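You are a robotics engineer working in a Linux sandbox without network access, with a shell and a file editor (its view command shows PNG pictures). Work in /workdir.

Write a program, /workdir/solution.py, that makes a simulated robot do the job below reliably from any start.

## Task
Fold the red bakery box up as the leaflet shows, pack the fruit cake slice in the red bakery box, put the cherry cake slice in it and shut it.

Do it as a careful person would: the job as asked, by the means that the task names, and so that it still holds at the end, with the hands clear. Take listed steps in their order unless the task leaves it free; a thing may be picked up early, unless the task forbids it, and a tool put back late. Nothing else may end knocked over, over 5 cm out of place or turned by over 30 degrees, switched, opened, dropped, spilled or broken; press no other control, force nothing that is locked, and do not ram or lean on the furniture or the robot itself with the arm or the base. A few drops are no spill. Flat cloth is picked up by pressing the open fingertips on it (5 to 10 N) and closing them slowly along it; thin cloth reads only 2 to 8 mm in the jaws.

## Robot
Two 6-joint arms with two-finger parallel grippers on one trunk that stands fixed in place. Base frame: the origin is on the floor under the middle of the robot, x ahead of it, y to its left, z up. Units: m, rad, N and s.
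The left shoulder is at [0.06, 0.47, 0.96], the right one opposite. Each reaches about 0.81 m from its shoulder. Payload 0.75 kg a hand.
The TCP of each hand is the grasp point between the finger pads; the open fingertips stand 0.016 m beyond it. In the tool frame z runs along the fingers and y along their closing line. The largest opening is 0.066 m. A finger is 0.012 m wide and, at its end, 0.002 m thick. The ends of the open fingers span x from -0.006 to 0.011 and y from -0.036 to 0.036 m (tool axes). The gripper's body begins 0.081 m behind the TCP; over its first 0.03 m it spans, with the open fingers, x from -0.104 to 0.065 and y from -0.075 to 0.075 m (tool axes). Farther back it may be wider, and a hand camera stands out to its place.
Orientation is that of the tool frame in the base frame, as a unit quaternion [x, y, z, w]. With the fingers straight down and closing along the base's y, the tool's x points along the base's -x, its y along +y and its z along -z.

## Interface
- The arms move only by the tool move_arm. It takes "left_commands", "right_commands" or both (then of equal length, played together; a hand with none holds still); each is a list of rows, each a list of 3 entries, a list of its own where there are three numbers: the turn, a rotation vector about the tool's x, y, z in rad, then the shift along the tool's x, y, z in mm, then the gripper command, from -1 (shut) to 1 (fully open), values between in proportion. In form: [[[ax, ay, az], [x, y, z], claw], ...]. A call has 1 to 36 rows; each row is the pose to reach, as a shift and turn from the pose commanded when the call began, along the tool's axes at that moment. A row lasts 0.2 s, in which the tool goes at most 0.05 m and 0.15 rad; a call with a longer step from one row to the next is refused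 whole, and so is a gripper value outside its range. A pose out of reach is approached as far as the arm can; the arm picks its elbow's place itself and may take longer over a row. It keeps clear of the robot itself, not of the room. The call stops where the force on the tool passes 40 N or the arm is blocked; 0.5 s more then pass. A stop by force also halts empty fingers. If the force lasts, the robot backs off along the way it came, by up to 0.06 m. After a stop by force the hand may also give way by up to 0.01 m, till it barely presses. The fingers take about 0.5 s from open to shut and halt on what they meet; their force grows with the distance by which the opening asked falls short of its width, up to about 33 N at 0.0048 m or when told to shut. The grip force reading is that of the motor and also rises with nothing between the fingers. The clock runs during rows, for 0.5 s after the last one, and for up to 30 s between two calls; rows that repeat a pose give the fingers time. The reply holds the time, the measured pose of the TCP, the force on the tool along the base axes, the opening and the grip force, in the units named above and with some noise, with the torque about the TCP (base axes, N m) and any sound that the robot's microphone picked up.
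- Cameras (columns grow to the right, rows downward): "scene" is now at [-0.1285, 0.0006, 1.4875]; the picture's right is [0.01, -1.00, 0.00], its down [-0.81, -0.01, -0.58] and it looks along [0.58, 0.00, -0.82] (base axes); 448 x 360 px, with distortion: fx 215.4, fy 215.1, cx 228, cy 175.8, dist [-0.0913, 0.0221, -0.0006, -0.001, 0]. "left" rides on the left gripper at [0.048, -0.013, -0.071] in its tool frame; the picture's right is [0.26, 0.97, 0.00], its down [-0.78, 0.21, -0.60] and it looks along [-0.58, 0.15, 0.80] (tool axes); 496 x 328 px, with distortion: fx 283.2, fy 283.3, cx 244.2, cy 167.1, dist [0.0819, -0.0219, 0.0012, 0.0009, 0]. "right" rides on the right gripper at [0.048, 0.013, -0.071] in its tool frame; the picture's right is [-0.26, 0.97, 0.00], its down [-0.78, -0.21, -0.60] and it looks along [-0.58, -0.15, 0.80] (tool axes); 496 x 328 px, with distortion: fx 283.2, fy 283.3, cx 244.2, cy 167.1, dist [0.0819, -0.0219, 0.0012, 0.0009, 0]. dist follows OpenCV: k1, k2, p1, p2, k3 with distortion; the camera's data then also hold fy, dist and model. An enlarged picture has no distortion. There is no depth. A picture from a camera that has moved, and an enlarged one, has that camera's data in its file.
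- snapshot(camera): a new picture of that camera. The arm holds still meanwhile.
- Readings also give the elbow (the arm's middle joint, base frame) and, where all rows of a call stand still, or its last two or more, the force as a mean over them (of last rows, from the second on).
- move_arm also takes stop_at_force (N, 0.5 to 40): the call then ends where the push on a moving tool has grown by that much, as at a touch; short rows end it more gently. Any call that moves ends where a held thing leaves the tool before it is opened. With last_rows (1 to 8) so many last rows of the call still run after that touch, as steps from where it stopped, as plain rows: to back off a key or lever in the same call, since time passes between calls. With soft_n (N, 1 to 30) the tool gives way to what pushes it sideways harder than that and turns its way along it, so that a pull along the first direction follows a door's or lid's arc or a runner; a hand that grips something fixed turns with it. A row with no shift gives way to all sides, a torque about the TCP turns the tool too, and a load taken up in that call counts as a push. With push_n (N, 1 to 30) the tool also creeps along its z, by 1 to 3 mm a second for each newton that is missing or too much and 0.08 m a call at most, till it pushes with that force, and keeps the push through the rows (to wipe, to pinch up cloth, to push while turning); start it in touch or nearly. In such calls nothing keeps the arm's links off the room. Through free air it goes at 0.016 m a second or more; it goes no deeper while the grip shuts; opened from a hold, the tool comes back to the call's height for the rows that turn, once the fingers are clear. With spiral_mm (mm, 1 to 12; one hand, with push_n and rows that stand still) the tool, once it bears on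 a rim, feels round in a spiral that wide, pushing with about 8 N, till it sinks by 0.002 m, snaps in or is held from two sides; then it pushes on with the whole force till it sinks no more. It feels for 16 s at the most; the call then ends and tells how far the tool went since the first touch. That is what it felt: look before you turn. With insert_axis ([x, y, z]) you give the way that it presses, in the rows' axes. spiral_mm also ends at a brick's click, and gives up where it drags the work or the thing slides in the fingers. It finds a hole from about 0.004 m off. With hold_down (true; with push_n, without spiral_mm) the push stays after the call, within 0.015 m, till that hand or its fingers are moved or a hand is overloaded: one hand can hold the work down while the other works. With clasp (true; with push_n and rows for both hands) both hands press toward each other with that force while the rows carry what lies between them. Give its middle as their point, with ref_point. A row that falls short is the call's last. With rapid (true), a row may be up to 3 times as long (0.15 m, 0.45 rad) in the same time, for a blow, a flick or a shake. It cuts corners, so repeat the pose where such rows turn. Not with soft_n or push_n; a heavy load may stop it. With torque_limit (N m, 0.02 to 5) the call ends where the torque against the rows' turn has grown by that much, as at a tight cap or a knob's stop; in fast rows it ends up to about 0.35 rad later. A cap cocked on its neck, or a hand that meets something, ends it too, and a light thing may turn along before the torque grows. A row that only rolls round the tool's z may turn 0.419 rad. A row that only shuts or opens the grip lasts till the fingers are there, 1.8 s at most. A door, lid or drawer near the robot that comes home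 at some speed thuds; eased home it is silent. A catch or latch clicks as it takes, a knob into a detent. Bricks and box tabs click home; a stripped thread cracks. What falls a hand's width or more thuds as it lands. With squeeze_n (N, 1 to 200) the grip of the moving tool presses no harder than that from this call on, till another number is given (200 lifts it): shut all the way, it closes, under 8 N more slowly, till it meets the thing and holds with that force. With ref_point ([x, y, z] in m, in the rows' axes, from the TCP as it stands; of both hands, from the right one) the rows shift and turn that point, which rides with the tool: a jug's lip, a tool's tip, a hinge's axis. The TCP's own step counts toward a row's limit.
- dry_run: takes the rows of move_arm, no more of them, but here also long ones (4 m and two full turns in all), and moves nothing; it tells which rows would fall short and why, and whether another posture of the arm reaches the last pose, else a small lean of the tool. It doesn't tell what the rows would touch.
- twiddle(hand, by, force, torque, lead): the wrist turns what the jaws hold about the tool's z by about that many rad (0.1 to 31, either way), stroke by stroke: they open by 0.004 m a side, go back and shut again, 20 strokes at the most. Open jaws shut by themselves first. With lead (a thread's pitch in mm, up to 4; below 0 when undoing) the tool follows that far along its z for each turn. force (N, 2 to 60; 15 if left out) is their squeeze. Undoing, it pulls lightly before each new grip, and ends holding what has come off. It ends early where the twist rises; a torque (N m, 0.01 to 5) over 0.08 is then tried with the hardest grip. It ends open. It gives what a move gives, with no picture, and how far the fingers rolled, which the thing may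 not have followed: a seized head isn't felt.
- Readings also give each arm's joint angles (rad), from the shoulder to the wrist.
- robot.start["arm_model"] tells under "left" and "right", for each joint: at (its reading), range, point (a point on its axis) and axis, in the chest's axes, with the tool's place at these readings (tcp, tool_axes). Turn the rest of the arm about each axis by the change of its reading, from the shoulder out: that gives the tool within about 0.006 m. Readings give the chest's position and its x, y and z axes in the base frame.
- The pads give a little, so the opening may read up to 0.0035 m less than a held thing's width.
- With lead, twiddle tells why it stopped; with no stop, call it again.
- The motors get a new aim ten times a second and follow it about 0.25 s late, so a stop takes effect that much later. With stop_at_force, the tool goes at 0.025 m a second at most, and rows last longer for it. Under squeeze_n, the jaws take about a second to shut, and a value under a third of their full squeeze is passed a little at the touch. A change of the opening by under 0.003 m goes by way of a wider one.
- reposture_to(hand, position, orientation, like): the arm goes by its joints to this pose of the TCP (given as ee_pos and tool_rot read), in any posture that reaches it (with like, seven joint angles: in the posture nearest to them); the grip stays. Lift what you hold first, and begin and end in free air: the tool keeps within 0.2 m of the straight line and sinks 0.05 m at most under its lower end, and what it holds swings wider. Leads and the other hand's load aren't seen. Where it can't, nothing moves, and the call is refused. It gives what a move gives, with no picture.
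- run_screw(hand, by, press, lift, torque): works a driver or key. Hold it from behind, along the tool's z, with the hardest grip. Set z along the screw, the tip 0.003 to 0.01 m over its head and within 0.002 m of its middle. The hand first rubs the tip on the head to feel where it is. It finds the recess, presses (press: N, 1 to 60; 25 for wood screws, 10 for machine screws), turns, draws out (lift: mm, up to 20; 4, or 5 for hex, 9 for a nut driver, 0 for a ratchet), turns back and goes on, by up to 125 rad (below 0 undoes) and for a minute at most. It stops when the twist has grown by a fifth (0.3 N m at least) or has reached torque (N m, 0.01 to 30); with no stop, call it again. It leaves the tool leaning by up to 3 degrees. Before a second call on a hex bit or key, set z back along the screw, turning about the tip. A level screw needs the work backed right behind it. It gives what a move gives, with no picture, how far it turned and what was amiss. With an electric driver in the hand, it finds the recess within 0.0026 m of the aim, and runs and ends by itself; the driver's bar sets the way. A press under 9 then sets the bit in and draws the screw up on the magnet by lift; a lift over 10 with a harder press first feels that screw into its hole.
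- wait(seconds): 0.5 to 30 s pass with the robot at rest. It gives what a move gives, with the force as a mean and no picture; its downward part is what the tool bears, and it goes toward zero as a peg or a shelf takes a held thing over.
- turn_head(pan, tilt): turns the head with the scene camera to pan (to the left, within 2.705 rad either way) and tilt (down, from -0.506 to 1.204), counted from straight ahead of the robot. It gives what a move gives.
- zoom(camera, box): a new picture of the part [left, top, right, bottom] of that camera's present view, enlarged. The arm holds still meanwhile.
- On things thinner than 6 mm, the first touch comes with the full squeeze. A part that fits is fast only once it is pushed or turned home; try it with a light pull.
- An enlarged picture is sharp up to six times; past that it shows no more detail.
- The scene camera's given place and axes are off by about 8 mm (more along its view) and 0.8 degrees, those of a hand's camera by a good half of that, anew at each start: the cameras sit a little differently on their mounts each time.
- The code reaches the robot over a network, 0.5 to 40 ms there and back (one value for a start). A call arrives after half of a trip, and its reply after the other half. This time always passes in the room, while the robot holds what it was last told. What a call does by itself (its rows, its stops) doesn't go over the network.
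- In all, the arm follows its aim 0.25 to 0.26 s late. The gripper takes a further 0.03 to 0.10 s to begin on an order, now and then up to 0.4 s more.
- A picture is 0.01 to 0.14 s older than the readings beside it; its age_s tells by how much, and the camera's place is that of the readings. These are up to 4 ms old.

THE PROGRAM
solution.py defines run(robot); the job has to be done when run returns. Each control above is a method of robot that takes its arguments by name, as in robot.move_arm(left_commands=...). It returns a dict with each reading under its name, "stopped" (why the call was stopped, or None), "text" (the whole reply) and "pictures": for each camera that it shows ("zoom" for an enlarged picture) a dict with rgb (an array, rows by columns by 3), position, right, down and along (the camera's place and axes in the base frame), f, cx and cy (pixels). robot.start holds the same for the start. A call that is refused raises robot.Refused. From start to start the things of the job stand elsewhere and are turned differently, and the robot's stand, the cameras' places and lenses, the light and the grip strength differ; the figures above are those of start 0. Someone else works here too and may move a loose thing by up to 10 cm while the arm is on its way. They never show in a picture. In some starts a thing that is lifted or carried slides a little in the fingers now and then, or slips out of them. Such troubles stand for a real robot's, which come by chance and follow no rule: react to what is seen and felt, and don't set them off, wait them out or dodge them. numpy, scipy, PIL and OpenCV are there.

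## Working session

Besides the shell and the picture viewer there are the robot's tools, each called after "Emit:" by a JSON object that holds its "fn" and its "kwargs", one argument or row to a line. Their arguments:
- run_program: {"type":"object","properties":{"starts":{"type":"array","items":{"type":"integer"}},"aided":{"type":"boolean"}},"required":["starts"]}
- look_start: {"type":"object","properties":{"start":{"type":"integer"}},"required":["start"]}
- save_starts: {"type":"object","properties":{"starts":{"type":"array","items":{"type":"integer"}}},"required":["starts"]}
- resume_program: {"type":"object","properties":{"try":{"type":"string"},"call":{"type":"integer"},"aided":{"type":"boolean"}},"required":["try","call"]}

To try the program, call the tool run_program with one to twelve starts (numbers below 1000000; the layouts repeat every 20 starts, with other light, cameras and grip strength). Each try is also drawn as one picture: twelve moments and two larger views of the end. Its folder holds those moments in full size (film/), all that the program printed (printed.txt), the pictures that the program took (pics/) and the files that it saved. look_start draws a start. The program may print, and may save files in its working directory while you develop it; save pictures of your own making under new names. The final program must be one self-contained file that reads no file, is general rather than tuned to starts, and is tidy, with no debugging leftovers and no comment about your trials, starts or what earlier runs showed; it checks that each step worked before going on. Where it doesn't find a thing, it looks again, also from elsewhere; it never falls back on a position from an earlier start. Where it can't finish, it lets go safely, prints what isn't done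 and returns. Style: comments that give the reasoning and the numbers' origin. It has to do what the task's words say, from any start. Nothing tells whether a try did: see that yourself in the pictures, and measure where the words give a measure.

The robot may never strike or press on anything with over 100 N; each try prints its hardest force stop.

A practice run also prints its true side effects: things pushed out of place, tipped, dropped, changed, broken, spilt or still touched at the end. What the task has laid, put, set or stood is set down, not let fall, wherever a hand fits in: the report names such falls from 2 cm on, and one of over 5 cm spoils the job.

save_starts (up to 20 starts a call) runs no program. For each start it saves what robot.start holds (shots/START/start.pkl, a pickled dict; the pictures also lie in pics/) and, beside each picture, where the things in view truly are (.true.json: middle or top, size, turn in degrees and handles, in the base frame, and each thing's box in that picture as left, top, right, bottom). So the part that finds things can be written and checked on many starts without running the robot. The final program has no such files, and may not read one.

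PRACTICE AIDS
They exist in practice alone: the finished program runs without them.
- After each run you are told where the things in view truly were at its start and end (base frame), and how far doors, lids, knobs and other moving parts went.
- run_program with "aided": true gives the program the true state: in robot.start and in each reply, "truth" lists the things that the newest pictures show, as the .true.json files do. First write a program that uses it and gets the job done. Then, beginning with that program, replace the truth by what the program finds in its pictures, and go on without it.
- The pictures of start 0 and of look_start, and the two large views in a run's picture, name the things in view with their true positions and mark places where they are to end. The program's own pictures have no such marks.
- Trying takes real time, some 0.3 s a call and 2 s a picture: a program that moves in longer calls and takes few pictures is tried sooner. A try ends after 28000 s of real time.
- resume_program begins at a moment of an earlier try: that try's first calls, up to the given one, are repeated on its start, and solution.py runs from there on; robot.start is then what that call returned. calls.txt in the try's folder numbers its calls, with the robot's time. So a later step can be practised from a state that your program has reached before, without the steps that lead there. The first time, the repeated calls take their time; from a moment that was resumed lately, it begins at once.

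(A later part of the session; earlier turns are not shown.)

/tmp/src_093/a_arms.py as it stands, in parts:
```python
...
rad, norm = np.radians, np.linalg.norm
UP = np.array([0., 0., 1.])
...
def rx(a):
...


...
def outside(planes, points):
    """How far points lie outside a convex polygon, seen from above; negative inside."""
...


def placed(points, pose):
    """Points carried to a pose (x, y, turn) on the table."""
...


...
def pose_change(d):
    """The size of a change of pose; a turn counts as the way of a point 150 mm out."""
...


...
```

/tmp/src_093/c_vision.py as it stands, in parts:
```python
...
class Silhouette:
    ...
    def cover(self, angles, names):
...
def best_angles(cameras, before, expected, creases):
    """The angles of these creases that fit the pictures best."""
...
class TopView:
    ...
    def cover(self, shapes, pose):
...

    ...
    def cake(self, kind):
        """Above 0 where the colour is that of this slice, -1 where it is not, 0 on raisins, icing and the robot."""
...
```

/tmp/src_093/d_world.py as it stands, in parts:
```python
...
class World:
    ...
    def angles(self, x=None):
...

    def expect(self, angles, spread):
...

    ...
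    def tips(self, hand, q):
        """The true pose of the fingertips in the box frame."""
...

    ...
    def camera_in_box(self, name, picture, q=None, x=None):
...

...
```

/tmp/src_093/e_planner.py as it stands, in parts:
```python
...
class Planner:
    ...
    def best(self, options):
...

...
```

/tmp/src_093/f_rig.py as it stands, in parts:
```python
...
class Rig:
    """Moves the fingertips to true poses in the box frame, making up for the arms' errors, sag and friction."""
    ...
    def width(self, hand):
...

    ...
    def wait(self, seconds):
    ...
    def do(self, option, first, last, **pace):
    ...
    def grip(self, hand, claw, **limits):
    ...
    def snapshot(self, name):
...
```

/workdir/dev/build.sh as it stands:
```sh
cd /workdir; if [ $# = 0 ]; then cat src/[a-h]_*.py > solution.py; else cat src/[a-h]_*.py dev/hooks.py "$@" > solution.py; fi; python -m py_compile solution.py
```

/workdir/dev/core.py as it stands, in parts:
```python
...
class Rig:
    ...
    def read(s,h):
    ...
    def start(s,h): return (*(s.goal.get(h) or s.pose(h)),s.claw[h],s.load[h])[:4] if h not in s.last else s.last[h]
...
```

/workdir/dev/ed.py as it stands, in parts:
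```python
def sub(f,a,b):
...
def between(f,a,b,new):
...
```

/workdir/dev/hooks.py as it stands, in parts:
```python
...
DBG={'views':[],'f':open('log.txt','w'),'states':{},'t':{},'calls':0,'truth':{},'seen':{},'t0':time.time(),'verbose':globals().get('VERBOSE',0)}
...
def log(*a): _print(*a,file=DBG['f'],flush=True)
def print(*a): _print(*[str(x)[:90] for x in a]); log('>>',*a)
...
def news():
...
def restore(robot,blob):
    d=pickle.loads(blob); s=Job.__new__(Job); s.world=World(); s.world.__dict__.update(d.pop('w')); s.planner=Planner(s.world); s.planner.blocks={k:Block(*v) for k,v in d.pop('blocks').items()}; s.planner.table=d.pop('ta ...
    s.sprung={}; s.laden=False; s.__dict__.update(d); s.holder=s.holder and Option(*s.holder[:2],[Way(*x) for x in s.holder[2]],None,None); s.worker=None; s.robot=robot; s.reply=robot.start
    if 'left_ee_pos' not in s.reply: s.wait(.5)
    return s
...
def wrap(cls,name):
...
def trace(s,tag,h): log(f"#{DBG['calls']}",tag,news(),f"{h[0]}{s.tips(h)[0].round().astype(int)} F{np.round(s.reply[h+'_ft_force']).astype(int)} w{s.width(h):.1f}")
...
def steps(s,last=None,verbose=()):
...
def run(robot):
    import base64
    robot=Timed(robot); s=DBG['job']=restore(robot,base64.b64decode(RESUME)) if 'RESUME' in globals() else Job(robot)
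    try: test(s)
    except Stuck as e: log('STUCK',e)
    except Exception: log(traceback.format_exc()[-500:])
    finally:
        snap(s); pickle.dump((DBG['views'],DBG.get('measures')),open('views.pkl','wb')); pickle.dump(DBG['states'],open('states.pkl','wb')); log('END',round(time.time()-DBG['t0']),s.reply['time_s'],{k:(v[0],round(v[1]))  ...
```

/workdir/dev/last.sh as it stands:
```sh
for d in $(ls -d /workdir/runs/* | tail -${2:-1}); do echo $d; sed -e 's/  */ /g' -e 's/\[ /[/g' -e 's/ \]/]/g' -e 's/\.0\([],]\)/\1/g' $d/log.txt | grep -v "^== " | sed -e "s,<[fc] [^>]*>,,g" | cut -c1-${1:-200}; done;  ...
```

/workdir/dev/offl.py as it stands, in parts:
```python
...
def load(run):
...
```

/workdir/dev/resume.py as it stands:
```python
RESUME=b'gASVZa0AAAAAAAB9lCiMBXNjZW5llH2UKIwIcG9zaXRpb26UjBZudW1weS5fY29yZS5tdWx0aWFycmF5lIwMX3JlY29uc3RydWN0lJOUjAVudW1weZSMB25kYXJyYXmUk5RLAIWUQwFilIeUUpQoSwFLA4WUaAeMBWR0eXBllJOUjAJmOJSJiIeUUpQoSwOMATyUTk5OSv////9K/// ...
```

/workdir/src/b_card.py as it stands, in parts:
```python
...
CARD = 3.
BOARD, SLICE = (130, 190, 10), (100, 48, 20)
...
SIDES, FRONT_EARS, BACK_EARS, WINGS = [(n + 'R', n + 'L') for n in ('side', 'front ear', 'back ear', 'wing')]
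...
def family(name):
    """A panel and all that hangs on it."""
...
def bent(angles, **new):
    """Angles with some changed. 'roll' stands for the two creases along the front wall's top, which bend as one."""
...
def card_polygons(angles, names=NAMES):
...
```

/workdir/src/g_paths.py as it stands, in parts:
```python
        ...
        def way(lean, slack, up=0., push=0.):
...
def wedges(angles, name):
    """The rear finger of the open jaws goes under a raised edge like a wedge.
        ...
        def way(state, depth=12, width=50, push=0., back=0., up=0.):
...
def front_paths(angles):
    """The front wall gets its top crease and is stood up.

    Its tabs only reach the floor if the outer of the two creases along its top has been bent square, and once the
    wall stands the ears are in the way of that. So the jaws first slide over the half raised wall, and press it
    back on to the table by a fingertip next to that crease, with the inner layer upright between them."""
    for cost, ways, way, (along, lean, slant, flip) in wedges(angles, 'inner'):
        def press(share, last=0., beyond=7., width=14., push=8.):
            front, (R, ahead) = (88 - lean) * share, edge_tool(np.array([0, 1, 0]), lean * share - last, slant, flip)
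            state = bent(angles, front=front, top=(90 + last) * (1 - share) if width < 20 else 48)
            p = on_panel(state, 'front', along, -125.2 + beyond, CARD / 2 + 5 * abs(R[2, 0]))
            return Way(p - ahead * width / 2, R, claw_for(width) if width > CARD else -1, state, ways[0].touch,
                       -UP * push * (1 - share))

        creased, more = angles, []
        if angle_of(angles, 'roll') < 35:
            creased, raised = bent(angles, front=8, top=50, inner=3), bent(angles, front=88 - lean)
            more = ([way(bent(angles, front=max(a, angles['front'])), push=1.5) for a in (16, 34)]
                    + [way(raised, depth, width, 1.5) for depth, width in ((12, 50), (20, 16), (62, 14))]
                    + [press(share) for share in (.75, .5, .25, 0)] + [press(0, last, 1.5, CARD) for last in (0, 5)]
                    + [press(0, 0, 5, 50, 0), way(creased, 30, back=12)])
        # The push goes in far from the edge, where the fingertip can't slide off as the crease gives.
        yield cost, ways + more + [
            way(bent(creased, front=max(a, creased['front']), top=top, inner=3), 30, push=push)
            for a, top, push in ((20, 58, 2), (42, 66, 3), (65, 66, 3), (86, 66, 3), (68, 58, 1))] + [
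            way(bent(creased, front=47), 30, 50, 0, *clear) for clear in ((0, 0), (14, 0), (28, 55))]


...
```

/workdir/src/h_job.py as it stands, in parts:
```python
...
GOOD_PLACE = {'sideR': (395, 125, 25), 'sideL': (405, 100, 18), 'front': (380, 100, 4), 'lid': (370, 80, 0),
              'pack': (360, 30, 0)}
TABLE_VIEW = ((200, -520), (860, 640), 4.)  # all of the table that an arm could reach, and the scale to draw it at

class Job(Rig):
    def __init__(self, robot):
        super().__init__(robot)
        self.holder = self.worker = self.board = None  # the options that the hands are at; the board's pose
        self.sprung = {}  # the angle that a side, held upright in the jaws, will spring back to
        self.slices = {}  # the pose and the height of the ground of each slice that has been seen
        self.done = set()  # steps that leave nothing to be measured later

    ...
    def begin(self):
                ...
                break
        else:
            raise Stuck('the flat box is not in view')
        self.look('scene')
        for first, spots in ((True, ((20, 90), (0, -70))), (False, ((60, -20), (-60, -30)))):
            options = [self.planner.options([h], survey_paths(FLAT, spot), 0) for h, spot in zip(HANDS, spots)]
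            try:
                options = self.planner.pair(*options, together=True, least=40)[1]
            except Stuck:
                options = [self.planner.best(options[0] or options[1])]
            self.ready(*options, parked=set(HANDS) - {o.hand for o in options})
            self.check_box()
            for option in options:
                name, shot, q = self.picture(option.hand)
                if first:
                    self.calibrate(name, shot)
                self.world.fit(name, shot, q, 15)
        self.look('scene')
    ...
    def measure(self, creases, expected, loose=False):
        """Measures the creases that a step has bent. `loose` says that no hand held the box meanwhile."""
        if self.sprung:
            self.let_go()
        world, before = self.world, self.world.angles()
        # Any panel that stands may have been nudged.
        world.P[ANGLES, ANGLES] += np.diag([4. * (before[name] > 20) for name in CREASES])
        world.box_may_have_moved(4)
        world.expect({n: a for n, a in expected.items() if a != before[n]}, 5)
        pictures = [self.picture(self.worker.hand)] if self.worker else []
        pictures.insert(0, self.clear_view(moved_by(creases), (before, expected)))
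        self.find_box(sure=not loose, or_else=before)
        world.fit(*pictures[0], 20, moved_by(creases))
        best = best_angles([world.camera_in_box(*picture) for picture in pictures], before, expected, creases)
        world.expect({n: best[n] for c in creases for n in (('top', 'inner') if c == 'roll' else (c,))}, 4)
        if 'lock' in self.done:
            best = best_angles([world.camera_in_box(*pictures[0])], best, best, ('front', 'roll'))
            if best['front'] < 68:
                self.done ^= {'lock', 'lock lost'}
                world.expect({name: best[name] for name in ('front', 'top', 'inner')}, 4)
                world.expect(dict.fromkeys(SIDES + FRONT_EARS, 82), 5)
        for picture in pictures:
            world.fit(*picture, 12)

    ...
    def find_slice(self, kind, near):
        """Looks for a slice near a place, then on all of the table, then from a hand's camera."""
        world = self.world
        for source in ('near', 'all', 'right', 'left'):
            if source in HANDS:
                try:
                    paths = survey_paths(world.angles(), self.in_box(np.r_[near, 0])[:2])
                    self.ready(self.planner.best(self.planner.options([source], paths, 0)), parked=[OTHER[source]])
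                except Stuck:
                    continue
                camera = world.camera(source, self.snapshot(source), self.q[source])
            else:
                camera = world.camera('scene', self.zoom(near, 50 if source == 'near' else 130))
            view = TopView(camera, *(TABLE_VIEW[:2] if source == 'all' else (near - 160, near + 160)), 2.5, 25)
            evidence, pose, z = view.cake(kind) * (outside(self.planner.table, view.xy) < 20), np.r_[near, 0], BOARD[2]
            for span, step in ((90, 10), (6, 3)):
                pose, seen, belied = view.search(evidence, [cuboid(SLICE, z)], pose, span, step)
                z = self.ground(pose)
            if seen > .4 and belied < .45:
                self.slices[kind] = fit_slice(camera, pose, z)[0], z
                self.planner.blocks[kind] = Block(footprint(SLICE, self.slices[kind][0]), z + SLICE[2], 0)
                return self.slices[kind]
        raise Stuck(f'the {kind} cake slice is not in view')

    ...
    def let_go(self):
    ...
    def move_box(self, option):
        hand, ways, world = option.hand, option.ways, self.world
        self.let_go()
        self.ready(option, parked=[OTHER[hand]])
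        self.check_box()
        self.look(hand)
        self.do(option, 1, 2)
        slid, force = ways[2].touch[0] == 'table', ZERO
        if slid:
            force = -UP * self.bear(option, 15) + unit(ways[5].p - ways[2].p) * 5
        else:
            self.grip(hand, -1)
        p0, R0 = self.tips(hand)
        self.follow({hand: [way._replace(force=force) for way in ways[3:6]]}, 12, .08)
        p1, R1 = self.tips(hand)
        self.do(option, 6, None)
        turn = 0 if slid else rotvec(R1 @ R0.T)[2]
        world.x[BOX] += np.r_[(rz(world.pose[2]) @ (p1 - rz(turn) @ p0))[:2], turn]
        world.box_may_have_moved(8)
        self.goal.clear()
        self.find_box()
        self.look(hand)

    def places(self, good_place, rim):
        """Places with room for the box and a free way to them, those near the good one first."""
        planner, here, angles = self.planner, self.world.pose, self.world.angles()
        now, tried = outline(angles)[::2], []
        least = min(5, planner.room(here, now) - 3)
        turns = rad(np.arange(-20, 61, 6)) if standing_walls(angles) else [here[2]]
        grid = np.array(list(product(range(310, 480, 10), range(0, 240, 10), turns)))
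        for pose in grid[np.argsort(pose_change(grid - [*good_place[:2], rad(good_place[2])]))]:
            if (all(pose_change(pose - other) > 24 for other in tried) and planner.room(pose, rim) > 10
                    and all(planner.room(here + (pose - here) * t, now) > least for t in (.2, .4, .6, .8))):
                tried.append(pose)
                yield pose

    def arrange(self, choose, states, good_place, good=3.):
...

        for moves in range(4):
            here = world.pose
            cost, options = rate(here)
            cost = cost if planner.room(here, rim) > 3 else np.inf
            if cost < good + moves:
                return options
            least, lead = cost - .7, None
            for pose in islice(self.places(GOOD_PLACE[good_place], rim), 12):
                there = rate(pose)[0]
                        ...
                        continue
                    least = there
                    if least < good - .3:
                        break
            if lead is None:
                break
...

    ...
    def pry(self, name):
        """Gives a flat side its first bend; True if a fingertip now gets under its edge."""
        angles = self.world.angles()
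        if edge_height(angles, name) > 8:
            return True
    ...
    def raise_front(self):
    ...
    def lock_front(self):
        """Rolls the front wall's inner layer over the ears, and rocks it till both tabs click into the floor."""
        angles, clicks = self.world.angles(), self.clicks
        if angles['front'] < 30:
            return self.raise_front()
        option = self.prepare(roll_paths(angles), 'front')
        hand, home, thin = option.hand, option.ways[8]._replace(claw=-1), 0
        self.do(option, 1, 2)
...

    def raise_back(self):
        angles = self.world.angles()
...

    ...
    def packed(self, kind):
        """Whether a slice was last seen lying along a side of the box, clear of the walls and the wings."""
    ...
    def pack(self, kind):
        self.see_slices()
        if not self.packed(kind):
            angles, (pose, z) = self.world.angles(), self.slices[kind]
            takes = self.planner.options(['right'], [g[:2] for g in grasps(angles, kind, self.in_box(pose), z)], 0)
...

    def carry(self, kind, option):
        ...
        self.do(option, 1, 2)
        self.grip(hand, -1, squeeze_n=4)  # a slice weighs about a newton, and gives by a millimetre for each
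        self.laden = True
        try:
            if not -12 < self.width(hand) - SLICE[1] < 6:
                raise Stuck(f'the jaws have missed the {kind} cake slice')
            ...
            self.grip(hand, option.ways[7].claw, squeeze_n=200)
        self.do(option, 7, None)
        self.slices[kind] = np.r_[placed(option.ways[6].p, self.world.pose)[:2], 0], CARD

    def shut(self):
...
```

View /workdir/pics/m.png

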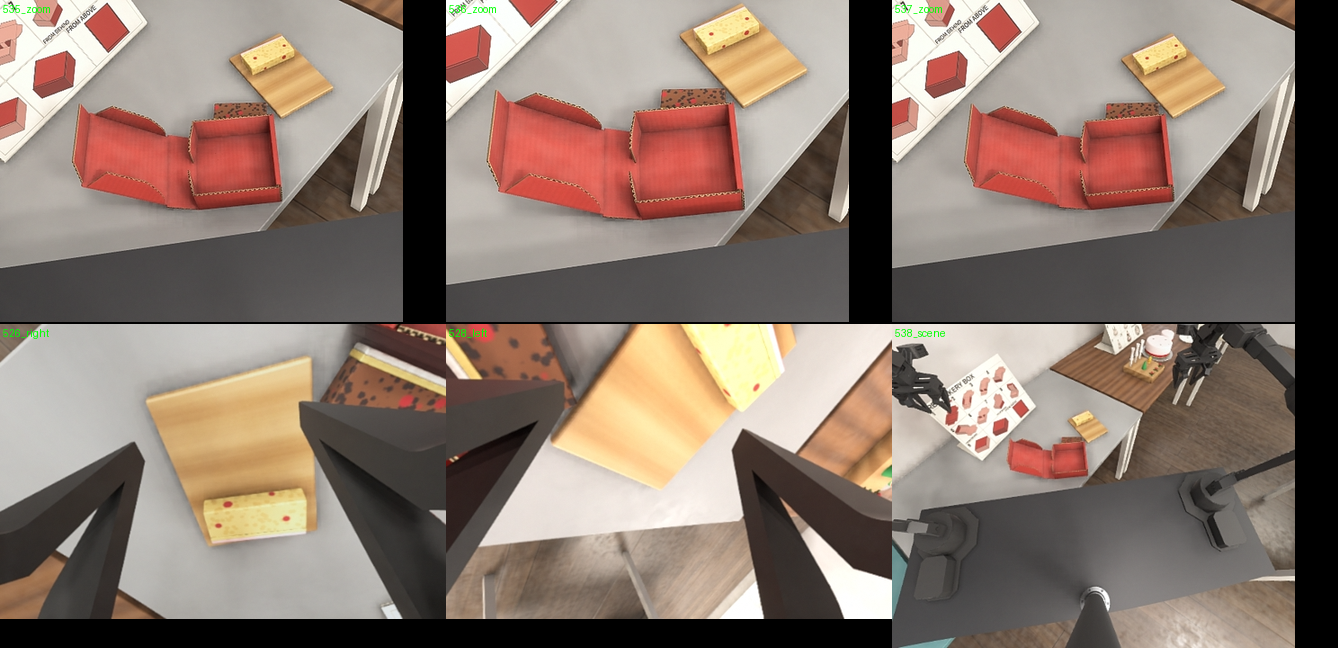

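```bash
cd /workdir; cat > dev/res.py <<'EOF'
# usage: res.py RUN CALL [RUN CALL ...]   (the blob is chosen by the robot's time)
import sys,pickle,base64,glob
R={}
for run,call in zip(sys.argv[1::2],sys.argv[2::2]):
    d=glob.glob('/workdir/runs/'+run+'*')[0]; t=[float(l.split()[1]) for l in open(d+'/calls.txt') if l.split()[0]==call][0]
    R[t]=base64.b64encode(pickle.load(open(d+'/states.pkl','rb'))[int(call)]); print(d,call,t)
open('/workdir/dev/resume.py','w').write('RESUME=%r\n'%R)
EOF
cat > /tmp/e.py <<'EOF'
exec(open('/workdir/dev/ed.py').read())
sub('dev/hooks.py',"base64.b64decode(RESUME))","base64.b64decode(RESUME[min(RESUME,key=lambda t:abs(t-robot.start['time_s']))]))")
# the die
sub('g',"""    for cost, ways, way, (along, lean, slant, flip) in wedges(angles, 'inner'):
        def press(share, last=0., beyond=7., width=14., push=8.):""","""    for (cost, ways, way, (along, lean, slant, flip)), most in product(wedges(angles, 'inner'), (13, 6)):
        def press(share, last=0., beyond=7., width=14., push=8., ahead_push=0.):""")
sub('g',"""                       -UP * push * (1 - share))""","""                       np.array([0, ahead_push, -push * (1 - share)]))""")
sub('g',"""                    + [press(share) for share in (.75, .5, .25, 0)] + [press(0, last, 1.5, CARD) for last in (0, 5)]
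                    + [press(0, 0, 5, 50, 0), way(creased, 30, back=12)])""","""                    + [press(share) for share in (.75, .5, .25, 0)]
                    + [press(0, 0, 1.5, CARD), press(0, most, 1.5, CARD, 8, 7)]
                    + [press(0, 0, 5, 50, 0), way(creased, 30, back=12)])""")
sub('g',"        yield cost, ways + more + [\n","        yield cost + (13 - most) / 7, ways + more + [\n")
# the lock
between('h',"        self.grip(hand, -1)\n        for _ in range(6):","    def raise_back(self):","""        self.grip(hand, -1)
        for lean in (2, 3, 4, 5, 6, 7):  # leaning the shut jaws against the wall shears the inner layer down
            if self.clicks < 2:
                with suppress(Stuck):
                    self.follow({hand: [home._replace(R=rx(rad(angle)) @ home.R) for angle in (7, 7, -lean, -lean)]})
        self.follow({hand: [home]})
        self.do(option, -2, None)
        if self.clicks < 2:
            self.let_go()
            self.wait(3)
            self.measure(('front', 'roll'), self.world.angles())
        if self.clicks >= 2 or self.planner.failed and self.world.angles()['front'] > 80:
            self.let_go()
            self.world.expect(dict(front=90, top=78, inner=102, **dict.fromkeys(SIDES + FRONT_EARS, 89.5)), .7)
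            self.done = self.done - {'lock lost'} | {'lock'}
            self.measure(('front',), self.world.angles())

""")
sub('h',"""        angles, clicks = self.world.angles(), self.clicks
""","""        angles = self.world.angles()
""")
sub('h',"hand, home, thin = option.hand, option.ways[8]._replace(claw=-1), 0","hand, home = option.hand, option.ways[8]._replace(claw=-1)")
sub('h',"""            best = best_angles([world.camera_in_box(*pictures[0])], best, best, ('front', 'roll'))
            if best['front'] < 68:
                self.done ^= {'lock', 'lock lost'}
                world.expect({name: best[name] for name in ('front', 'top', 'inner')}, 4)""","""            best = best_angles([world.camera_in_box(*pictures[0])], best, best, ('front', 'roll'))
            if best['front'] < 68:
                self.done, self.clicks = self.done ^ {'lock', 'lock lost'}, 0
                world.expect(bent({}, front=best['front'], roll=105), 6)""")
# places
sub('h',"pose_change(pose - other) > 24 for","pose_change(pose - other) > 19 for")
sub('h',"for pose in islice(self.places(GOOD_PLACE[good_place], rim), 12):","for count, pose in enumerate(islice(self.places(GOOD_PLACE[good_place], rim), 30)):")
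sub('h',"""                    least = there
                    if least < good - .3:
                        break
""","""                    least = there
                if lead and least < good - .3 + .12 * max(0, count - 6):
                    break
""")
# slices
sub('h',"""            evidence, pose, z = view.cake(kind) * (outside(self.planner.table, view.xy) < 20), np.r_[near, 0], BOARD[2]
""","""            evidence, pose, z = view.cake(kind) * (outside(self.planner.table, view.xy) < 20), np.r_[near, 0], BOARD[2]
            walls = view.cover(card_polygons(world.angles(), SIDES + ('front',) + family('lid')), world.pose)
            evidence[walls & (evidence < 0)] = 0  # a slice may lie half hidden behind them
""")
sub('h',"self.grip(hand, -1, squeeze_n=4)  # a slice weighs about a newton, and gives by a millimetre for each","self.grip(hand, -1, squeeze_n=SQUEEZE)")
sub('h',"TABLE_VIEW = ","SQUEEZE = 6  # a slice weighs about a newton, gives by a millimetre for each, and breaks at some 12\nTABLE_VIEW = ")
sub('h',"""        except Stuck:
            if self.width(hand) > SLICE[1] - 12 and""","""        except Slipped:
            self.slices[kind] = np.r_[placed(self.tips(hand)[0], self.world.pose)[:2], 0], 0
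            self.fallen.add(kind)
            raise
        except Stuck:
            if self.width(hand) > SLICE[1] - 14 and""")
sub('h',"if not -12 < self.width(hand) - SLICE[1] < 6:","if not -14 < self.width(hand) - SLICE[1] < 6:")
sub('h',"""        self.do(option, 7, None)
        self.slices[kind] =""","""        self.do(option, 7, None)
        self.fallen.discard(kind)
        self.slices[kind] =""")
sub('h',"        if not self.packed(kind):\n            angles,","        if not self.packed(kind) or kind in self.fallen:  # one that has fallen in is taken up and laid properly\n            self.fallen.discard(kind)\n            angles,")
sub('h',"        self.fallen.discard(kind)\n        self.slices[kind] =","        self.slices[kind] =")
sub('h',"        self.done = set()  #","        self.fallen = set()  # slices that have slipped out of the jaws\n        self.done = set()  #")
sub('dev/hooks.py',"s.sprung={}; s.laden=False;","s.sprung={}; s.laden=False; s.fallen=set();")
EOF
python /tmp/e.py; grep -n "def cover" -A12 src/c_vision.py; grep -n "def cake" -A16 src/c_vision.py; python dev/res.py 096_start31 265 096_start22 285 096_start29 375
cat > dev/e1.py <<'EOF'
LIMIT=1500
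TRIES=3
_follow=Rig.follow
def follow(s,ways,*a,**k):
    if DBG['verbose']<2: return _follow(s,ways,*a,**k)
    v=DBG['verbose']
    for step in zip(*ways.values()):
        DBG['verbose']=0; _follow(s,{h:[w] for h,w in zip(ways,step)},*a,**k); DBG['verbose']=v; h=list(ways)[0]
        cv2.imwrite(f"s_{DBG['calls']}.jpg",s.snapshot(h)['rgb'][...,::-1]); s.snapshot('scene')
        log(f"#{DBG['calls']-2}",news(),*[f"{h[0]}{w.p.round().astype(int)}>{(s.tips(h)[0]-w.p).round().astype(int)} F{np.round(s.reply[h+'_ft_force']).astype(int)}" for h,w in zip(ways,step)])
Rig.follow=follow
@wrap(Job,'wait')
def _(s,call,t):
    call(); s.snapshot('scene')
    if s.worker: trace(s,'wait',s.worker.hand)
@wrap(Job,'grip')
def _(s,call,h,c,**k):
    call()
    if k: log('grip',k,round(s.width(h),1),s.reply[h+'_grip_force'])
def test(s):
    t=s.reply['time_s']
    if t>480: steps(s,last='cherry')
    elif t>380: DBG['verbose']=2; s.raise_front()
    else: steps(s,last='locking')
EOF
sh dev/build.sh dev/resume.py dev/e1.py
```

```text
157:    def cover(self, angles, names):
158-        mask = np.zeros(self.areas.shape, np.uint8)
159-        for polygon in card_polygons(angles, names):
160-            p = (polygon - self.eye) @ self.axes
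161-            ahead = p[:, 2] > 20
162-            if not ahead.all():  # only the part in front of the camera is drawn
163-                cut = ahead != np.roll(ahead, -1)
164-                a, b = p[cut], np.roll(p, -1, 0)[cut]
165-                p = np.vstack([p[ahead], a + (b - a) * (20 - a[:, 2:]) / (b - a)[:, 2:]])
166-            if len(p):
167-                fill_hull(mask, p[:, :2] / p[:, 2:] * self.f + self.centre)
168-        return mask > 0
169-
--
241:    def cover(self, shapes, pose):
242-        mask = np.zeros(self.red.shape, np.uint8)
243-        for points in shapes:
244-            fill_hull(mask, self.pixels(placed(points, pose)))
245-        return mask > 0
246-
247-    def grown(self, mask, *steps):
248-        """A mask grown (or, below 0, shrunk) by these distances in turn."""
249-        for mm in steps:
250-            mask = (cv2.dilate if mm > 0 else cv2.erode)(mask.astype(np.uint8), disc(abs(mm) / self.scale)) > 0
251-        return mask
252-
253-    def match(self, evidence, shapes, near):
285:    def cake(self, kind):
286-        """Above 0 where the colour is that of this slice, -1 where it is not, 0 on raisins, icing and the robot."""
287-        _, g, b = self.rgb.transpose(2, 0, 1)
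288-        if kind == 'fruit':
289-            own = 1. * ((self.tint > .3) & (self.hue > .18) & (self.hue < .44) & (self.level < 1))
290-        else:  # in a bright picture the board's light grain turns as yellow as the cake, but stays darker
291-            own = ((g - b > .15) & (self.hue > .64) & (self.level > .85)) * np.where(g > 1.12, 1, .3)
292-        return own - ((own == 0) & ~self.dark & (self.level > .5) & ((self.tint > .15) | (self.level < 1.1)))
293-
294-    def hull(self, mask):
295-        return half_planes(cv2.approxPolyDP(cv2.convexHull(self.xy[mask].astype(np.float32)), 3, True)[:, 0])
296-
297-    def find_table(self, known):
298-        """The table's outline: the grey patch that the known things lie on, without its narrow outgrowths."""
299-        grey = (self.tint < .15) & (self.level > .72) | self.grown(known, 8) & ~self.dark
300-        return self.hull(part_with(self.grown(grey, -32, 32), known))
301-
/workdir/runs/096_start31 265 315.2
/workdir/runs/096_start22 285 388.9
/workdir/runs/096_start29 375 500.2
```

Emit:
{"fn": "resume_program", "kwargs": {
  "try": "runs/096_start31",
  "call": 265,
  "aided": true
}}

```text
start 31: the program ran to its end; ended at 357 s after 42 calls; force stops 2, the hardest at 48 N; side effects: none; picture: runs/097_start31/film.png
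truly, at the start (base frame, m): red bakery box middle [0.326, 0.133, 0.741], turned 55.0 degrees; fruit cake slice middle [0.49, -0.087, 0.76], turned -48.0 degrees; red bakery box inside top [0.325, 0.134, 0.743], turned 55.0 degrees; cherry cake slice middle [0.56, -0.03, 0.76], turned -55.0 degrees; red bakery box left front ear middle [0.351, -0.008, 0.741], turned to -0.0 degrees (shut 90.0, open 0.0); red bakery box right side middle [0.384, 0.217, 0.741], turned to -0.0 degrees (shut 90.0, open 0.0); red bakery box left side middle [0.268, 0.049, 0.741], turned to -0.0 degrees (shut 90.0, open 0.0); red bakery box right back ear middle [0.303, 0.273, 0.741], turned to 0.0 degrees (shut 90.0, open 0.0); red bakery box wall top middle [0.432, 0.06, 0.741], turned to -0.0 degrees (shut 90.0, open 0.0); red bakery box inner wall middle [0.456, 0.044, 0.741], turned to 0.0 degrees (shut 90.0, open 0.0); red bakery box right front ear middle [0.467, 0.16, 0.741], turned to -0.0 degrees (shut 90.0, open 0.0); red bakery box front wall middle [0.409, 0.076, 0.741], turned to -0.0 degrees (shut 90.0, open 0.0); serving board middle [0.525, -0.058, 0.745], turned -51.0 degrees; red bakery box back wall middle [0.244, 0.189, 0.741], turned to -0.0 degrees (shut 90.0, open 0.0); red bakery box right lid wing middle [0.216, 0.32, 0.741], turned to 0.0 degrees (shut 90.0, open 0.0); red bakery box lid middle [0.167, 0.243, 0.741], turned to 0.0 degrees (shut 90.0, open 0.0)
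truly, at the end (base frame, m): red bakery box middle [0.362, 0.09, 0.741], turned -14.0 degrees; fruit cake slice middle [0.49, -0.087, 0.76], turned -48.0 degrees; red bakery box inside top [0.362, 0.091, 0.743], turned -14.0 degrees; cherry cake slice middle [0.56, -0.03, 0.76], turned -55.0 degrees; red bakery box leaflet middle [0.586, 0.452, 0.873], turned -50.0 degrees; red bakery box lid flap middle [0.431, 0.365, 0.741], turned to 0.0 degrees (shut 90.0, open 0.0); red bakery box left lid wing middle [0.321, 0.303, 0.742], turned to 0.1 degrees (shut 90.0, open 0.0); red bakery box lid middle [0.409, 0.278, 0.742], turned to -0.1 degrees (shut 90.0, open 0.0); red bakery box left back ear middle [0.306, 0.206, 0.766], turned to -1.6 degrees (shut 90.0, open 0.0); red bakery box right lid wing middle [0.499, 0.259, 0.742], turned to 0.3 degrees (shut 90.0, open 0.0); red bakery box right back ear middle [0.464, 0.167, 0.767], turned to -0.3 degrees (shut 90.0, open 0.0); red bakery box back wall middle [0.386, 0.187, 0.742], turned to 0.1 degrees (shut 90.0, open 0.0)
truly, parts that move: red bakery box left front ear turns from 90 (shut) to 0 (open) degrees: -0 at the start, -1.8 to 140.7 on the way, 81.7 at the end; red bakery box right side turns from 90 (shut) to 0 (open) degrees: -0 at the start, -0 to 140 on the way, 81.5 at the end; red bakery box left side turns from 90 (shut) to 0 (open) degrees: -0 at the start, -0 to 135.3 on the way, 79 at the end; red bakery box right back ear turns from 90 (shut) to 0 (open) degrees: 0 at the start, -11.1 to 0.1 on the way, -0.3 at the end; red bakery box wall top turns from 90 (shut) to 0 (open) degrees: -0 at the start, -0.1 to 20 on the way, 5.2 at the end; red bakery box inner wall turns from 90 (shut) to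 0 (open) degrees: 0 at the start, 0 to 28.5 on the way, 9.8 at the end; red bakery box right front ear turns from 90 (shut) to 0 (open) degrees: -0 at the start, -11.1 to 139.1 on the way, 80.4 at the end; red bakery box front wall turns from 90 (shut) to 0 (open) degrees: -0 at the start, -0 to 0.9 on the way, 0.3 at the end
raising the front wall: there is no place for the box at which the hands reach it
raising the front wall: there is no place for the box at which the hands reach it
raising the front wall: there is no place for the box at which the hands reach it
```

Emit:
{"fn": "resume_program", "kwargs": {
  "try": "runs/096_start22",
  "call": 285,
  "aided": true
}}

```text
start 22: the program ran to its end; ended at 416 s after 54 calls; force stops 1, the hardest at 40 N; side effects: none; picture: runs/098_start22/film.png
truly, at the start (base frame, m): red bakery box middle [0.352, 0.206, 0.741], turned 58.0 degrees; fruit cake slice middle [0.472, -0.037, 0.76], turned -44.0 degrees; red bakery box inside top [0.351, 0.207, 0.743], turned 58.0 degrees; cherry cake slice middle [0.538, 0.025, 0.76], turned -51.0 degrees; red bakery box right side middle [0.407, 0.292, 0.741], turned to -0.0 degrees (shut 90.0, open 0.0); red bakery box right back ear middle [0.323, 0.345, 0.741], turned to 0.0 degrees (shut 90.0, open 0.0); red bakery box leaflet middle [0.59, 0.429, 0.873], turned -39.0 degrees; red bakery box back wall middle [0.268, 0.259, 0.741], turned to -0.0 degrees (shut 90.0, open 0.0); red bakery box right front ear middle [0.491, 0.238, 0.741], turned to -0.0 degrees (shut 90.0, open 0.0); red bakery box right lid wing middle [0.234, 0.388, 0.741], turned to 0.0 degrees (shut 90.0, open 0.0); red bakery box left front ear middle [0.382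, 0.066, 0.741], turned to -0.0 degrees (shut 90.0, open 0.0); red bakery box front wall middle [0.437, 0.152, 0.741], turned to -0.0 degrees (shut 90.0, open 0.0); red bakery box lid middle [0.188, 0.309, 0.741], turned to 0.0 degrees (shut 90.0, open 0.0); red bakery box left side middle [0.298, 0.119, 0.741], turned to -0.0 degrees (shut 90.0, open 0.0); red bakery box wall top middle [0.461, 0.137, 0.741], turned to -0.0 degrees (shut 90.0, open 0.0); red bakery box left back ear middle [0.214, 0.172, 0.741], turned to 0.0 degrees (shut 90.0, open 0.0)
truly, at the end (base frame, m): red bakery box middle [0.321, 0.177, 0.741], turned 5.0 degrees; fruit cake slice middle [0.472, -0.037, 0.76], turned -44.0 degrees; red bakery box inside top [0.321, 0.179, 0.743], turned 5.0 degrees; cherry cake slice middle [0.538, 0.025, 0.76], turned -51.0 degrees; red bakery box leaflet middle [0.59, 0.429, 0.873], turned -39.0 degrees; red bakery box right back ear middle [0.393, 0.283, 0.767], turned to -0.3 degrees (shut 90.0, open 0.0); red bakery box right lid wing middle [0.396, 0.382, 0.742], turned to 0.1 degrees (shut 90.0, open 0.0); red bakery box lid middle [0.305, 0.371, 0.742], turned to -0.0 degrees (shut 90.0, open 0.0); red bakery box lid flap middle [0.298, 0.461, 0.742], turned to 0.0 degrees (shut 90.0, open 0.0); red bakery box back wall middle [0.313, 0.277, 0.742], turned to 0.0 degrees (shut 90.0, open 0.0); red bakery box left back ear middle [0.232, 0.27, 0.766], turned to -0.8 degrees (shut 90.0, open 0.0); red bakery box right side middle [0.401, 0.184, 0.767], turned to 81.8 degrees (shut 90.0, open 0.0); red bakery box left lid wing middle [0.214, 0.367, 0.742], turned to 0.2 degrees (shut 90.0, open 0.0); red bakery box left side middle [0.24, 0.171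, 0.767], turned to 79.5 degrees (shut 90.0, open 0.0); red bakery box right front ear middle [0.379, 0.106, 0.771], turned to 79.7 degrees (shut 90.0, open 0.0)
truly, parts that move: red bakery box right side turns from 90 (shut) to 0 (open) degrees: -0 at the start, -0 to 140 on the way, 81.8 at the end; red bakery box right back ear turns from 90 (shut) to 0 (open) degrees: 0 at the start, -11.2 to 0.2 on the way, -0.3 at the end; red bakery box back wall turns from 90 (shut) to 0 (open) degrees: -0 at the start, -0.4 to 0.2 on the way, 0 at the end; red bakery box right front ear turns from 90 (shut) to 0 (open) degrees: -0 at the start, -11.2 to 137.8 on the way, 79.7 at the end; red bakery box right lid wing turns from 90 (shut) to 0 (open) degrees: 0 at the start, 0 to 0.1 on the way, 0.1 at the end; red bakery box left front ear turns from 90 (shut) to 0 (open) degrees: -0 at the start, -3.8 to 136.2 on the way, 78.8 at the end; red bakery box front wall turns from 90 (shut) to 0 (open) degrees: -0 at the start, -0 to 20.7 on the way, 5.1 at the end; red bakery box lid turns from 90 (shut) to 0 (open) degrees: 0 at the start, -0.2 to 0.2 on the way, -0 at the end
```

Emit:
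{"fn": "resume_program", "kwargs": {
  "try": "runs/096_start29",
  "call": 375,
  "aided": true
}}

```text
start 29: the program ran to its end; ended at 565 s after 56 calls; force stops 1, the hardest at 40 N; side effects: none; picture: runs/099_start29/film.png
truly, at the start (base frame, m): red bakery box middle [0.418, 0.147, 0.741], turned 13.0 degrees; fruit cake slice middle [0.531, -0.103, 0.76], turned -60.0 degrees; red bakery box inside top [0.417, 0.149, 0.743], turned 13.0 degrees; cherry cake slice middle [0.611, -0.062, 0.76], turned -67.0 degrees; red bakery box back wall middle [0.395, 0.244, 0.741], turned to -0.0 degrees (shut 90.0, open 0.0); red bakery box left back ear middle [0.296, 0.221, 0.741], turned to 0.0 degrees (shut 90.0, open 0.0); red bakery box left side middle [0.318, 0.124, 0.741], turned to -0.0 degrees (shut 90.0, open 0.0); red bakery box lid middle [0.374, 0.336, 0.741], turned to 0.0 degrees (shut 90.0, open 0.0); red bakery box left lid wing middle [0.285, 0.319, 0.741], turned to 0.0 degrees (shut 90.0, open 0.0); red bakery box right back ear middle [0.495, 0.267, 0.741], turned to 0.0 degrees (shut 90.0, open 0.0); red bakery box right side middle [0.517, 0.17, 0.741], turned to -0.0 degrees (shut 90.0, open 0.0); red bakery box front wall middle [0.44, 0.05, 0.741], turned to -0.0 degrees (shut 90.0, open 0.0); red bakery box left front ear middle [0.341, 0.027, 0.741], turned to -0.0 degrees (shut 90.0, open 0.0); red bakery box right lid wing middle [0.463, 0.36, 0.741], turned to 0.0 degrees (shut 90.0, open 0.0); red bakery box wall top middle [0.446, 0.022, 0.741], turned to -0.0 degrees (shut 90.0, open 0.0); red bakery box right front ear middle [0.54, 0.072, 0.741], turned to -0.0 degrees (shut 90.0, open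 0.0)
truly, at the end (base frame, m): red bakery box middle [0.355, 0.024, 0.741], turned -2.0 degrees; fruit cake slice middle [0.388, 0.031, 0.753], turned -92.0 degrees; red bakery box inside top [0.355, 0.025, 0.743], turned -2.0 degrees; cherry cake slice middle [0.326, 0.027, 0.753], turned -92.0 degrees; red bakery box lid flap middle [0.364, 0.254, 0.865], turned to 55.4 degrees (shut 90.0, open 0.0); red bakery box right lid wing middle [0.43, 0.188, 0.82], turned to 99.7 degrees (shut 90.0, open 0.0); red bakery box left lid wing middle [0.293, 0.193, 0.82], turned to 99.7 degrees (shut 90.0, open 0.0); red bakery box lid middle [0.362, 0.2, 0.803], turned to 15.1 degrees (shut 90.0, open 0.0); red bakery box leaflet middle [0.66, 0.39, 0.873], turned -39.0 degrees; red bakery box back wall middle [0.359, 0.121, 0.751], turned to 22.1 degrees (shut 90.0, open 0.0)
truly, parts that move: red bakery box back wall turns from 90 (shut) to 0 (open) degrees: -0 at the start, -0.7 to 90.5 on the way, 22.1 at the end; red bakery box left back ear turns from 90 (shut) to 0 (open) degrees: 0 at the start, -7.6 to 138.1 on the way, 80 at the end; red bakery box left side turns from 90 (shut) to 0 (open) degrees: -0 at the start, -0 to 138.3 on the way, 88.4 at the end; red bakery box lid turns from 90 (shut) to 0 (open) degrees: 0 at the start, -0.2 to 37.6 on the way, 15.1 at the end; red bakery box left lid wing turns from 90 (shut) to 0 (open) degrees: 0 at the start, 0 to 172 on the way, 99.7 at the end; red bakery box right back ear turns from 90 (shut) to 0 (open) degrees: 0 at the start, -2.3 to 141.1 on the way, 81.6 at the end; red bakery box right side turns from 90 (shut) to 0 (open) degrees: -0 at the start, -0 to 135.5 on the way, 88.7 at the end; red bakery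 box front wall turns from 90 (shut) to 0 (open) degrees: -0 at the start, -0 to 90.5 on the way, 89.6 at the end
```

```bash
cd /workdir; sh dev/last.sh 150 3 | grep -vE "measured (side|fe|wing)"
```

```text
/workdir/runs/097_start31
>> raising the front wall: there is no place for the box at which the hands reach it
#278 t315 measured front -1(0) top 8(5) inner 8(10) [364. 99. -14.] 
>> raising the front wall: there is no place for the box at which the hands reach it
#292 t315 measured front -1(0) top 8(5) inner 8(10) [364. 99. -14.] 
>> raising the front wall: there is no place for the box at which the hands reach it
#306 t315 measured front -1(0) top 8(5) inner 7(10) [364. 99. -14.] 
STUCK there is no place for the box at which the hands reach it
END 331 315.2 {'zoom': (39, 34), 'snapshot': (3, 2)} 
/workdir/runs/098_start22
#285 plan r0.5/g25/az90t40[0,-170,17] l0.0/g30/az0t0[0,0,3] 0s
#290 sideR=82 sideL=80 feR=80 feL=79 <r 320 178 z1 5 t0>   l[0 0 15]>[-2 0 0] F[-2 0 4]
#293 l[0 0 3]>[-3 3 0] F[-5 2 21]
#297 r[0 -170 29]>[-1 0 -1] F[2 1 4]
#301 r[0 -170 17]>[-1 -1 0] F[-12 -15 12]
#304 front=3 r[0 -154 17]>[3 -3 0] F[-9 -20 12]
#307 front=7 top=4 inner=3 r[0 -153 25]>[2 1 1] F[2 2 -9]
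#310 front=13 top=6 r[0 -149 41]>[1 0 0] F[1 0 -10]
#313 front=20 inner=7 r[0 -143 57]>[1 0 -1] F[0 -1 -10]
#317 wait r[1 -142 57] F[2 0 -10] w49.8
#318 front=5 top=0 inner=0 r[0 -168 57]>[0 0 0] F[9 13 -7]
#321 r[0 -168 87]>[1 -1 0] F[-1 -1 -8]
#328 l[0 0 3]>[0 0 1] F[0 1 -8]
#331 l[0 0 15]>[0 -1 0] F[0 -1 -9]
#334 l[0 0 73]>[1 -1 0] F[0 1 -9]
#339 t416 measured front 4(5) top 0(0) inner 1(0) [324. 178. 4.] 
STUCK there is no place for the box at which the hands reach it
END 407 415.9 {'move_arm': (16, 24), 'zoom': (5, 2), 'snapshot': (32, 15), 'wait': (1, 3)} 
/workdir/runs/099_start29
#378 cherry [614. -58. -67.] 10 sideR=89 sideL=89 feR=90 feL=90 beR=82 beL=80 front=90 top=77 inner=102 back=22 lid=16 wingR=100 wingL=100 flap=55 <r 
#379 fruit [536. -100. -59.] 10 
#388 moved l0.3/g22/az0t0[-76,0,27] [360. 30. -2.] [363. 31. -1.] <r 358 25 z1 -2 t0>
#379 plan r1.5/g15/az96t13[177,-126,19] 11s
grip {'squeeze_n': 6} 44.5 2.4
grip {'squeeze_n': 200} 55.8 0.0
#401 cherry [614. -58. -68.] 10 
#402 fruit [394. 34. -92.] 3.0 
#405 cherry [616. -58. -68.] 10 
#418 cherry [516. -104. -66.] 10 
#418 plan r0.7/g14/az115t12[155,-131,18] 0s
grip {'squeeze_n': 6} 41.5 8.1
grip {'squeeze_n': 200} 54.4 0.1
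#431 cherry [330. 31. -95.] 3.0 <r 355 24 z1 -2 t0> 
END 566 565.0 {'zoom': (16, 7), 'snapshot': (10, 5), 'move_arm': (30, 49)} 
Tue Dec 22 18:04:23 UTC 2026
```

```bash
cd /workdir && ls && ls dev && wc -l src/*.py && cat dev/pl.py && cat dev/build.sh
```

```text
__pycache__
dev
log.txt
old
pics
runs
shots
solution.py
src
start0
base.py
build.sh
core.py
debug.py
e1.py
e2.py
e_full.py
e_step.py
e_verbose.py
ed.py
fake.py
fold.py
hooks.py
last.sh
lay.py
meas.py
model.py
mont.py
off.py
offl.py
pl.py
plan.py
res.py
resume.py
see.py
setup.py
shape.py
steps.py
sysid.py
   252 src/a_arms.py
   165 src/b_card.py
   343 src/c_vision.py
   147 src/d_world.py
   210 src/e_planner.py
   216 src/f_rig.py
   412 src/g_paths.py
   743 src/h_job.py
  2488 total
# offline: job=state(run, call)
import sys,pickle,os
os.makedirs('/tmp/o',exist_ok=True)
src=''.join(open(f'/workdir/src/{f}').read() for f in sorted(os.listdir('/workdir/src')) if f.endswith('.py'))
cwd=os.getcwd(); os.chdir('/tmp/o'); exec(src+open('/workdir/dev/hooks.py').read()); os.chdir(cwd)
print=_print
def state(run,call=None):
    S=pickle.load(open(f'/workdir/runs/{run}/states.pkl','rb'))
    class R: start={'left_ee_pos':0}
    return restore(R(),S[call or max(S)])
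def why(s,o):
    g={}
    for i,(way,q) in enumerate(zip(o.ways,o.joints)):
        for k,v in s.planner.gaps(s.planner.spheres(o.hand,q,way.claw,(way.p,way.R)),way.angles,way.touch,way.carried).items():
            if v<g.get(k,(8,))[0]: g[k]=(round(float(v)),i)
    return g
def plan_view(s,poses=(),sc=.62):
    im=np.full((int(700*sc),int(900*sc),3),255,np.uint8)
    def px(p): p=np.asarray(p,float); return np.c_[(620-p[:,1])*sc,(800-p[:,0])*sc].astype(np.int32)
    g=np.stack(np.meshgrid(620-np.arange(im.shape[1])/sc,800-np.arange(im.shape[0])/sc),-1)[...,::-1]
    im[outside(s.planner.table,g.reshape(-1,2)).reshape(im.shape[:2])<0]=220
    for k,b in s.planner.blocks.items(): im[outside(b.planes,g.reshape(-1,2)).reshape(im.shape[:2])<0]=(200,160,90)
    im[g[...,0]<TRUNK_X]//=2
    for h in HANDS:
        for r in (595,730): cv2.circle(im,tuple(px([SHOULDER[h][:2]*1000])[0].tolist()),int(r*sc),(0,0,255) if h=='right' else (0,160,0),1)
    for pose,col in [(s.world.pose,(200,0,0))]+[(np.array(p)*[1,1,np.pi/180],(160,0,200)) for p in poses]:
        for P in card_polygons(s.world.angles()): cv2.polylines(im,[px(placed(P,pose))],True,col,1)
    return im
def grid(ims,cols,name='m'):
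    h,w=max(i.shape[0] for i in ims),max(i.shape[1] for i in ims); rows=-(-len(ims)//cols); o=np.zeros((rows*h,cols*w,3),np.uint8)
    for k,i in enumerate(ims): o[k//cols*h:k//cols*h+i.shape[0],k%cols*w:k%cols*w+i.shape[1]]=i if i.ndim==3 else i[...,None]
    cv2.imwrite(f'/workdir/pics/{name}.png',o[...,::-1])
cd /workdir; if [ $# = 0 ]; then cat src/[a-h]_*.py > solution.py; else cat src/[a-h]_*.py dev/hooks.py "$@" > solution.py; fi; python -m py_compile solution.py
```

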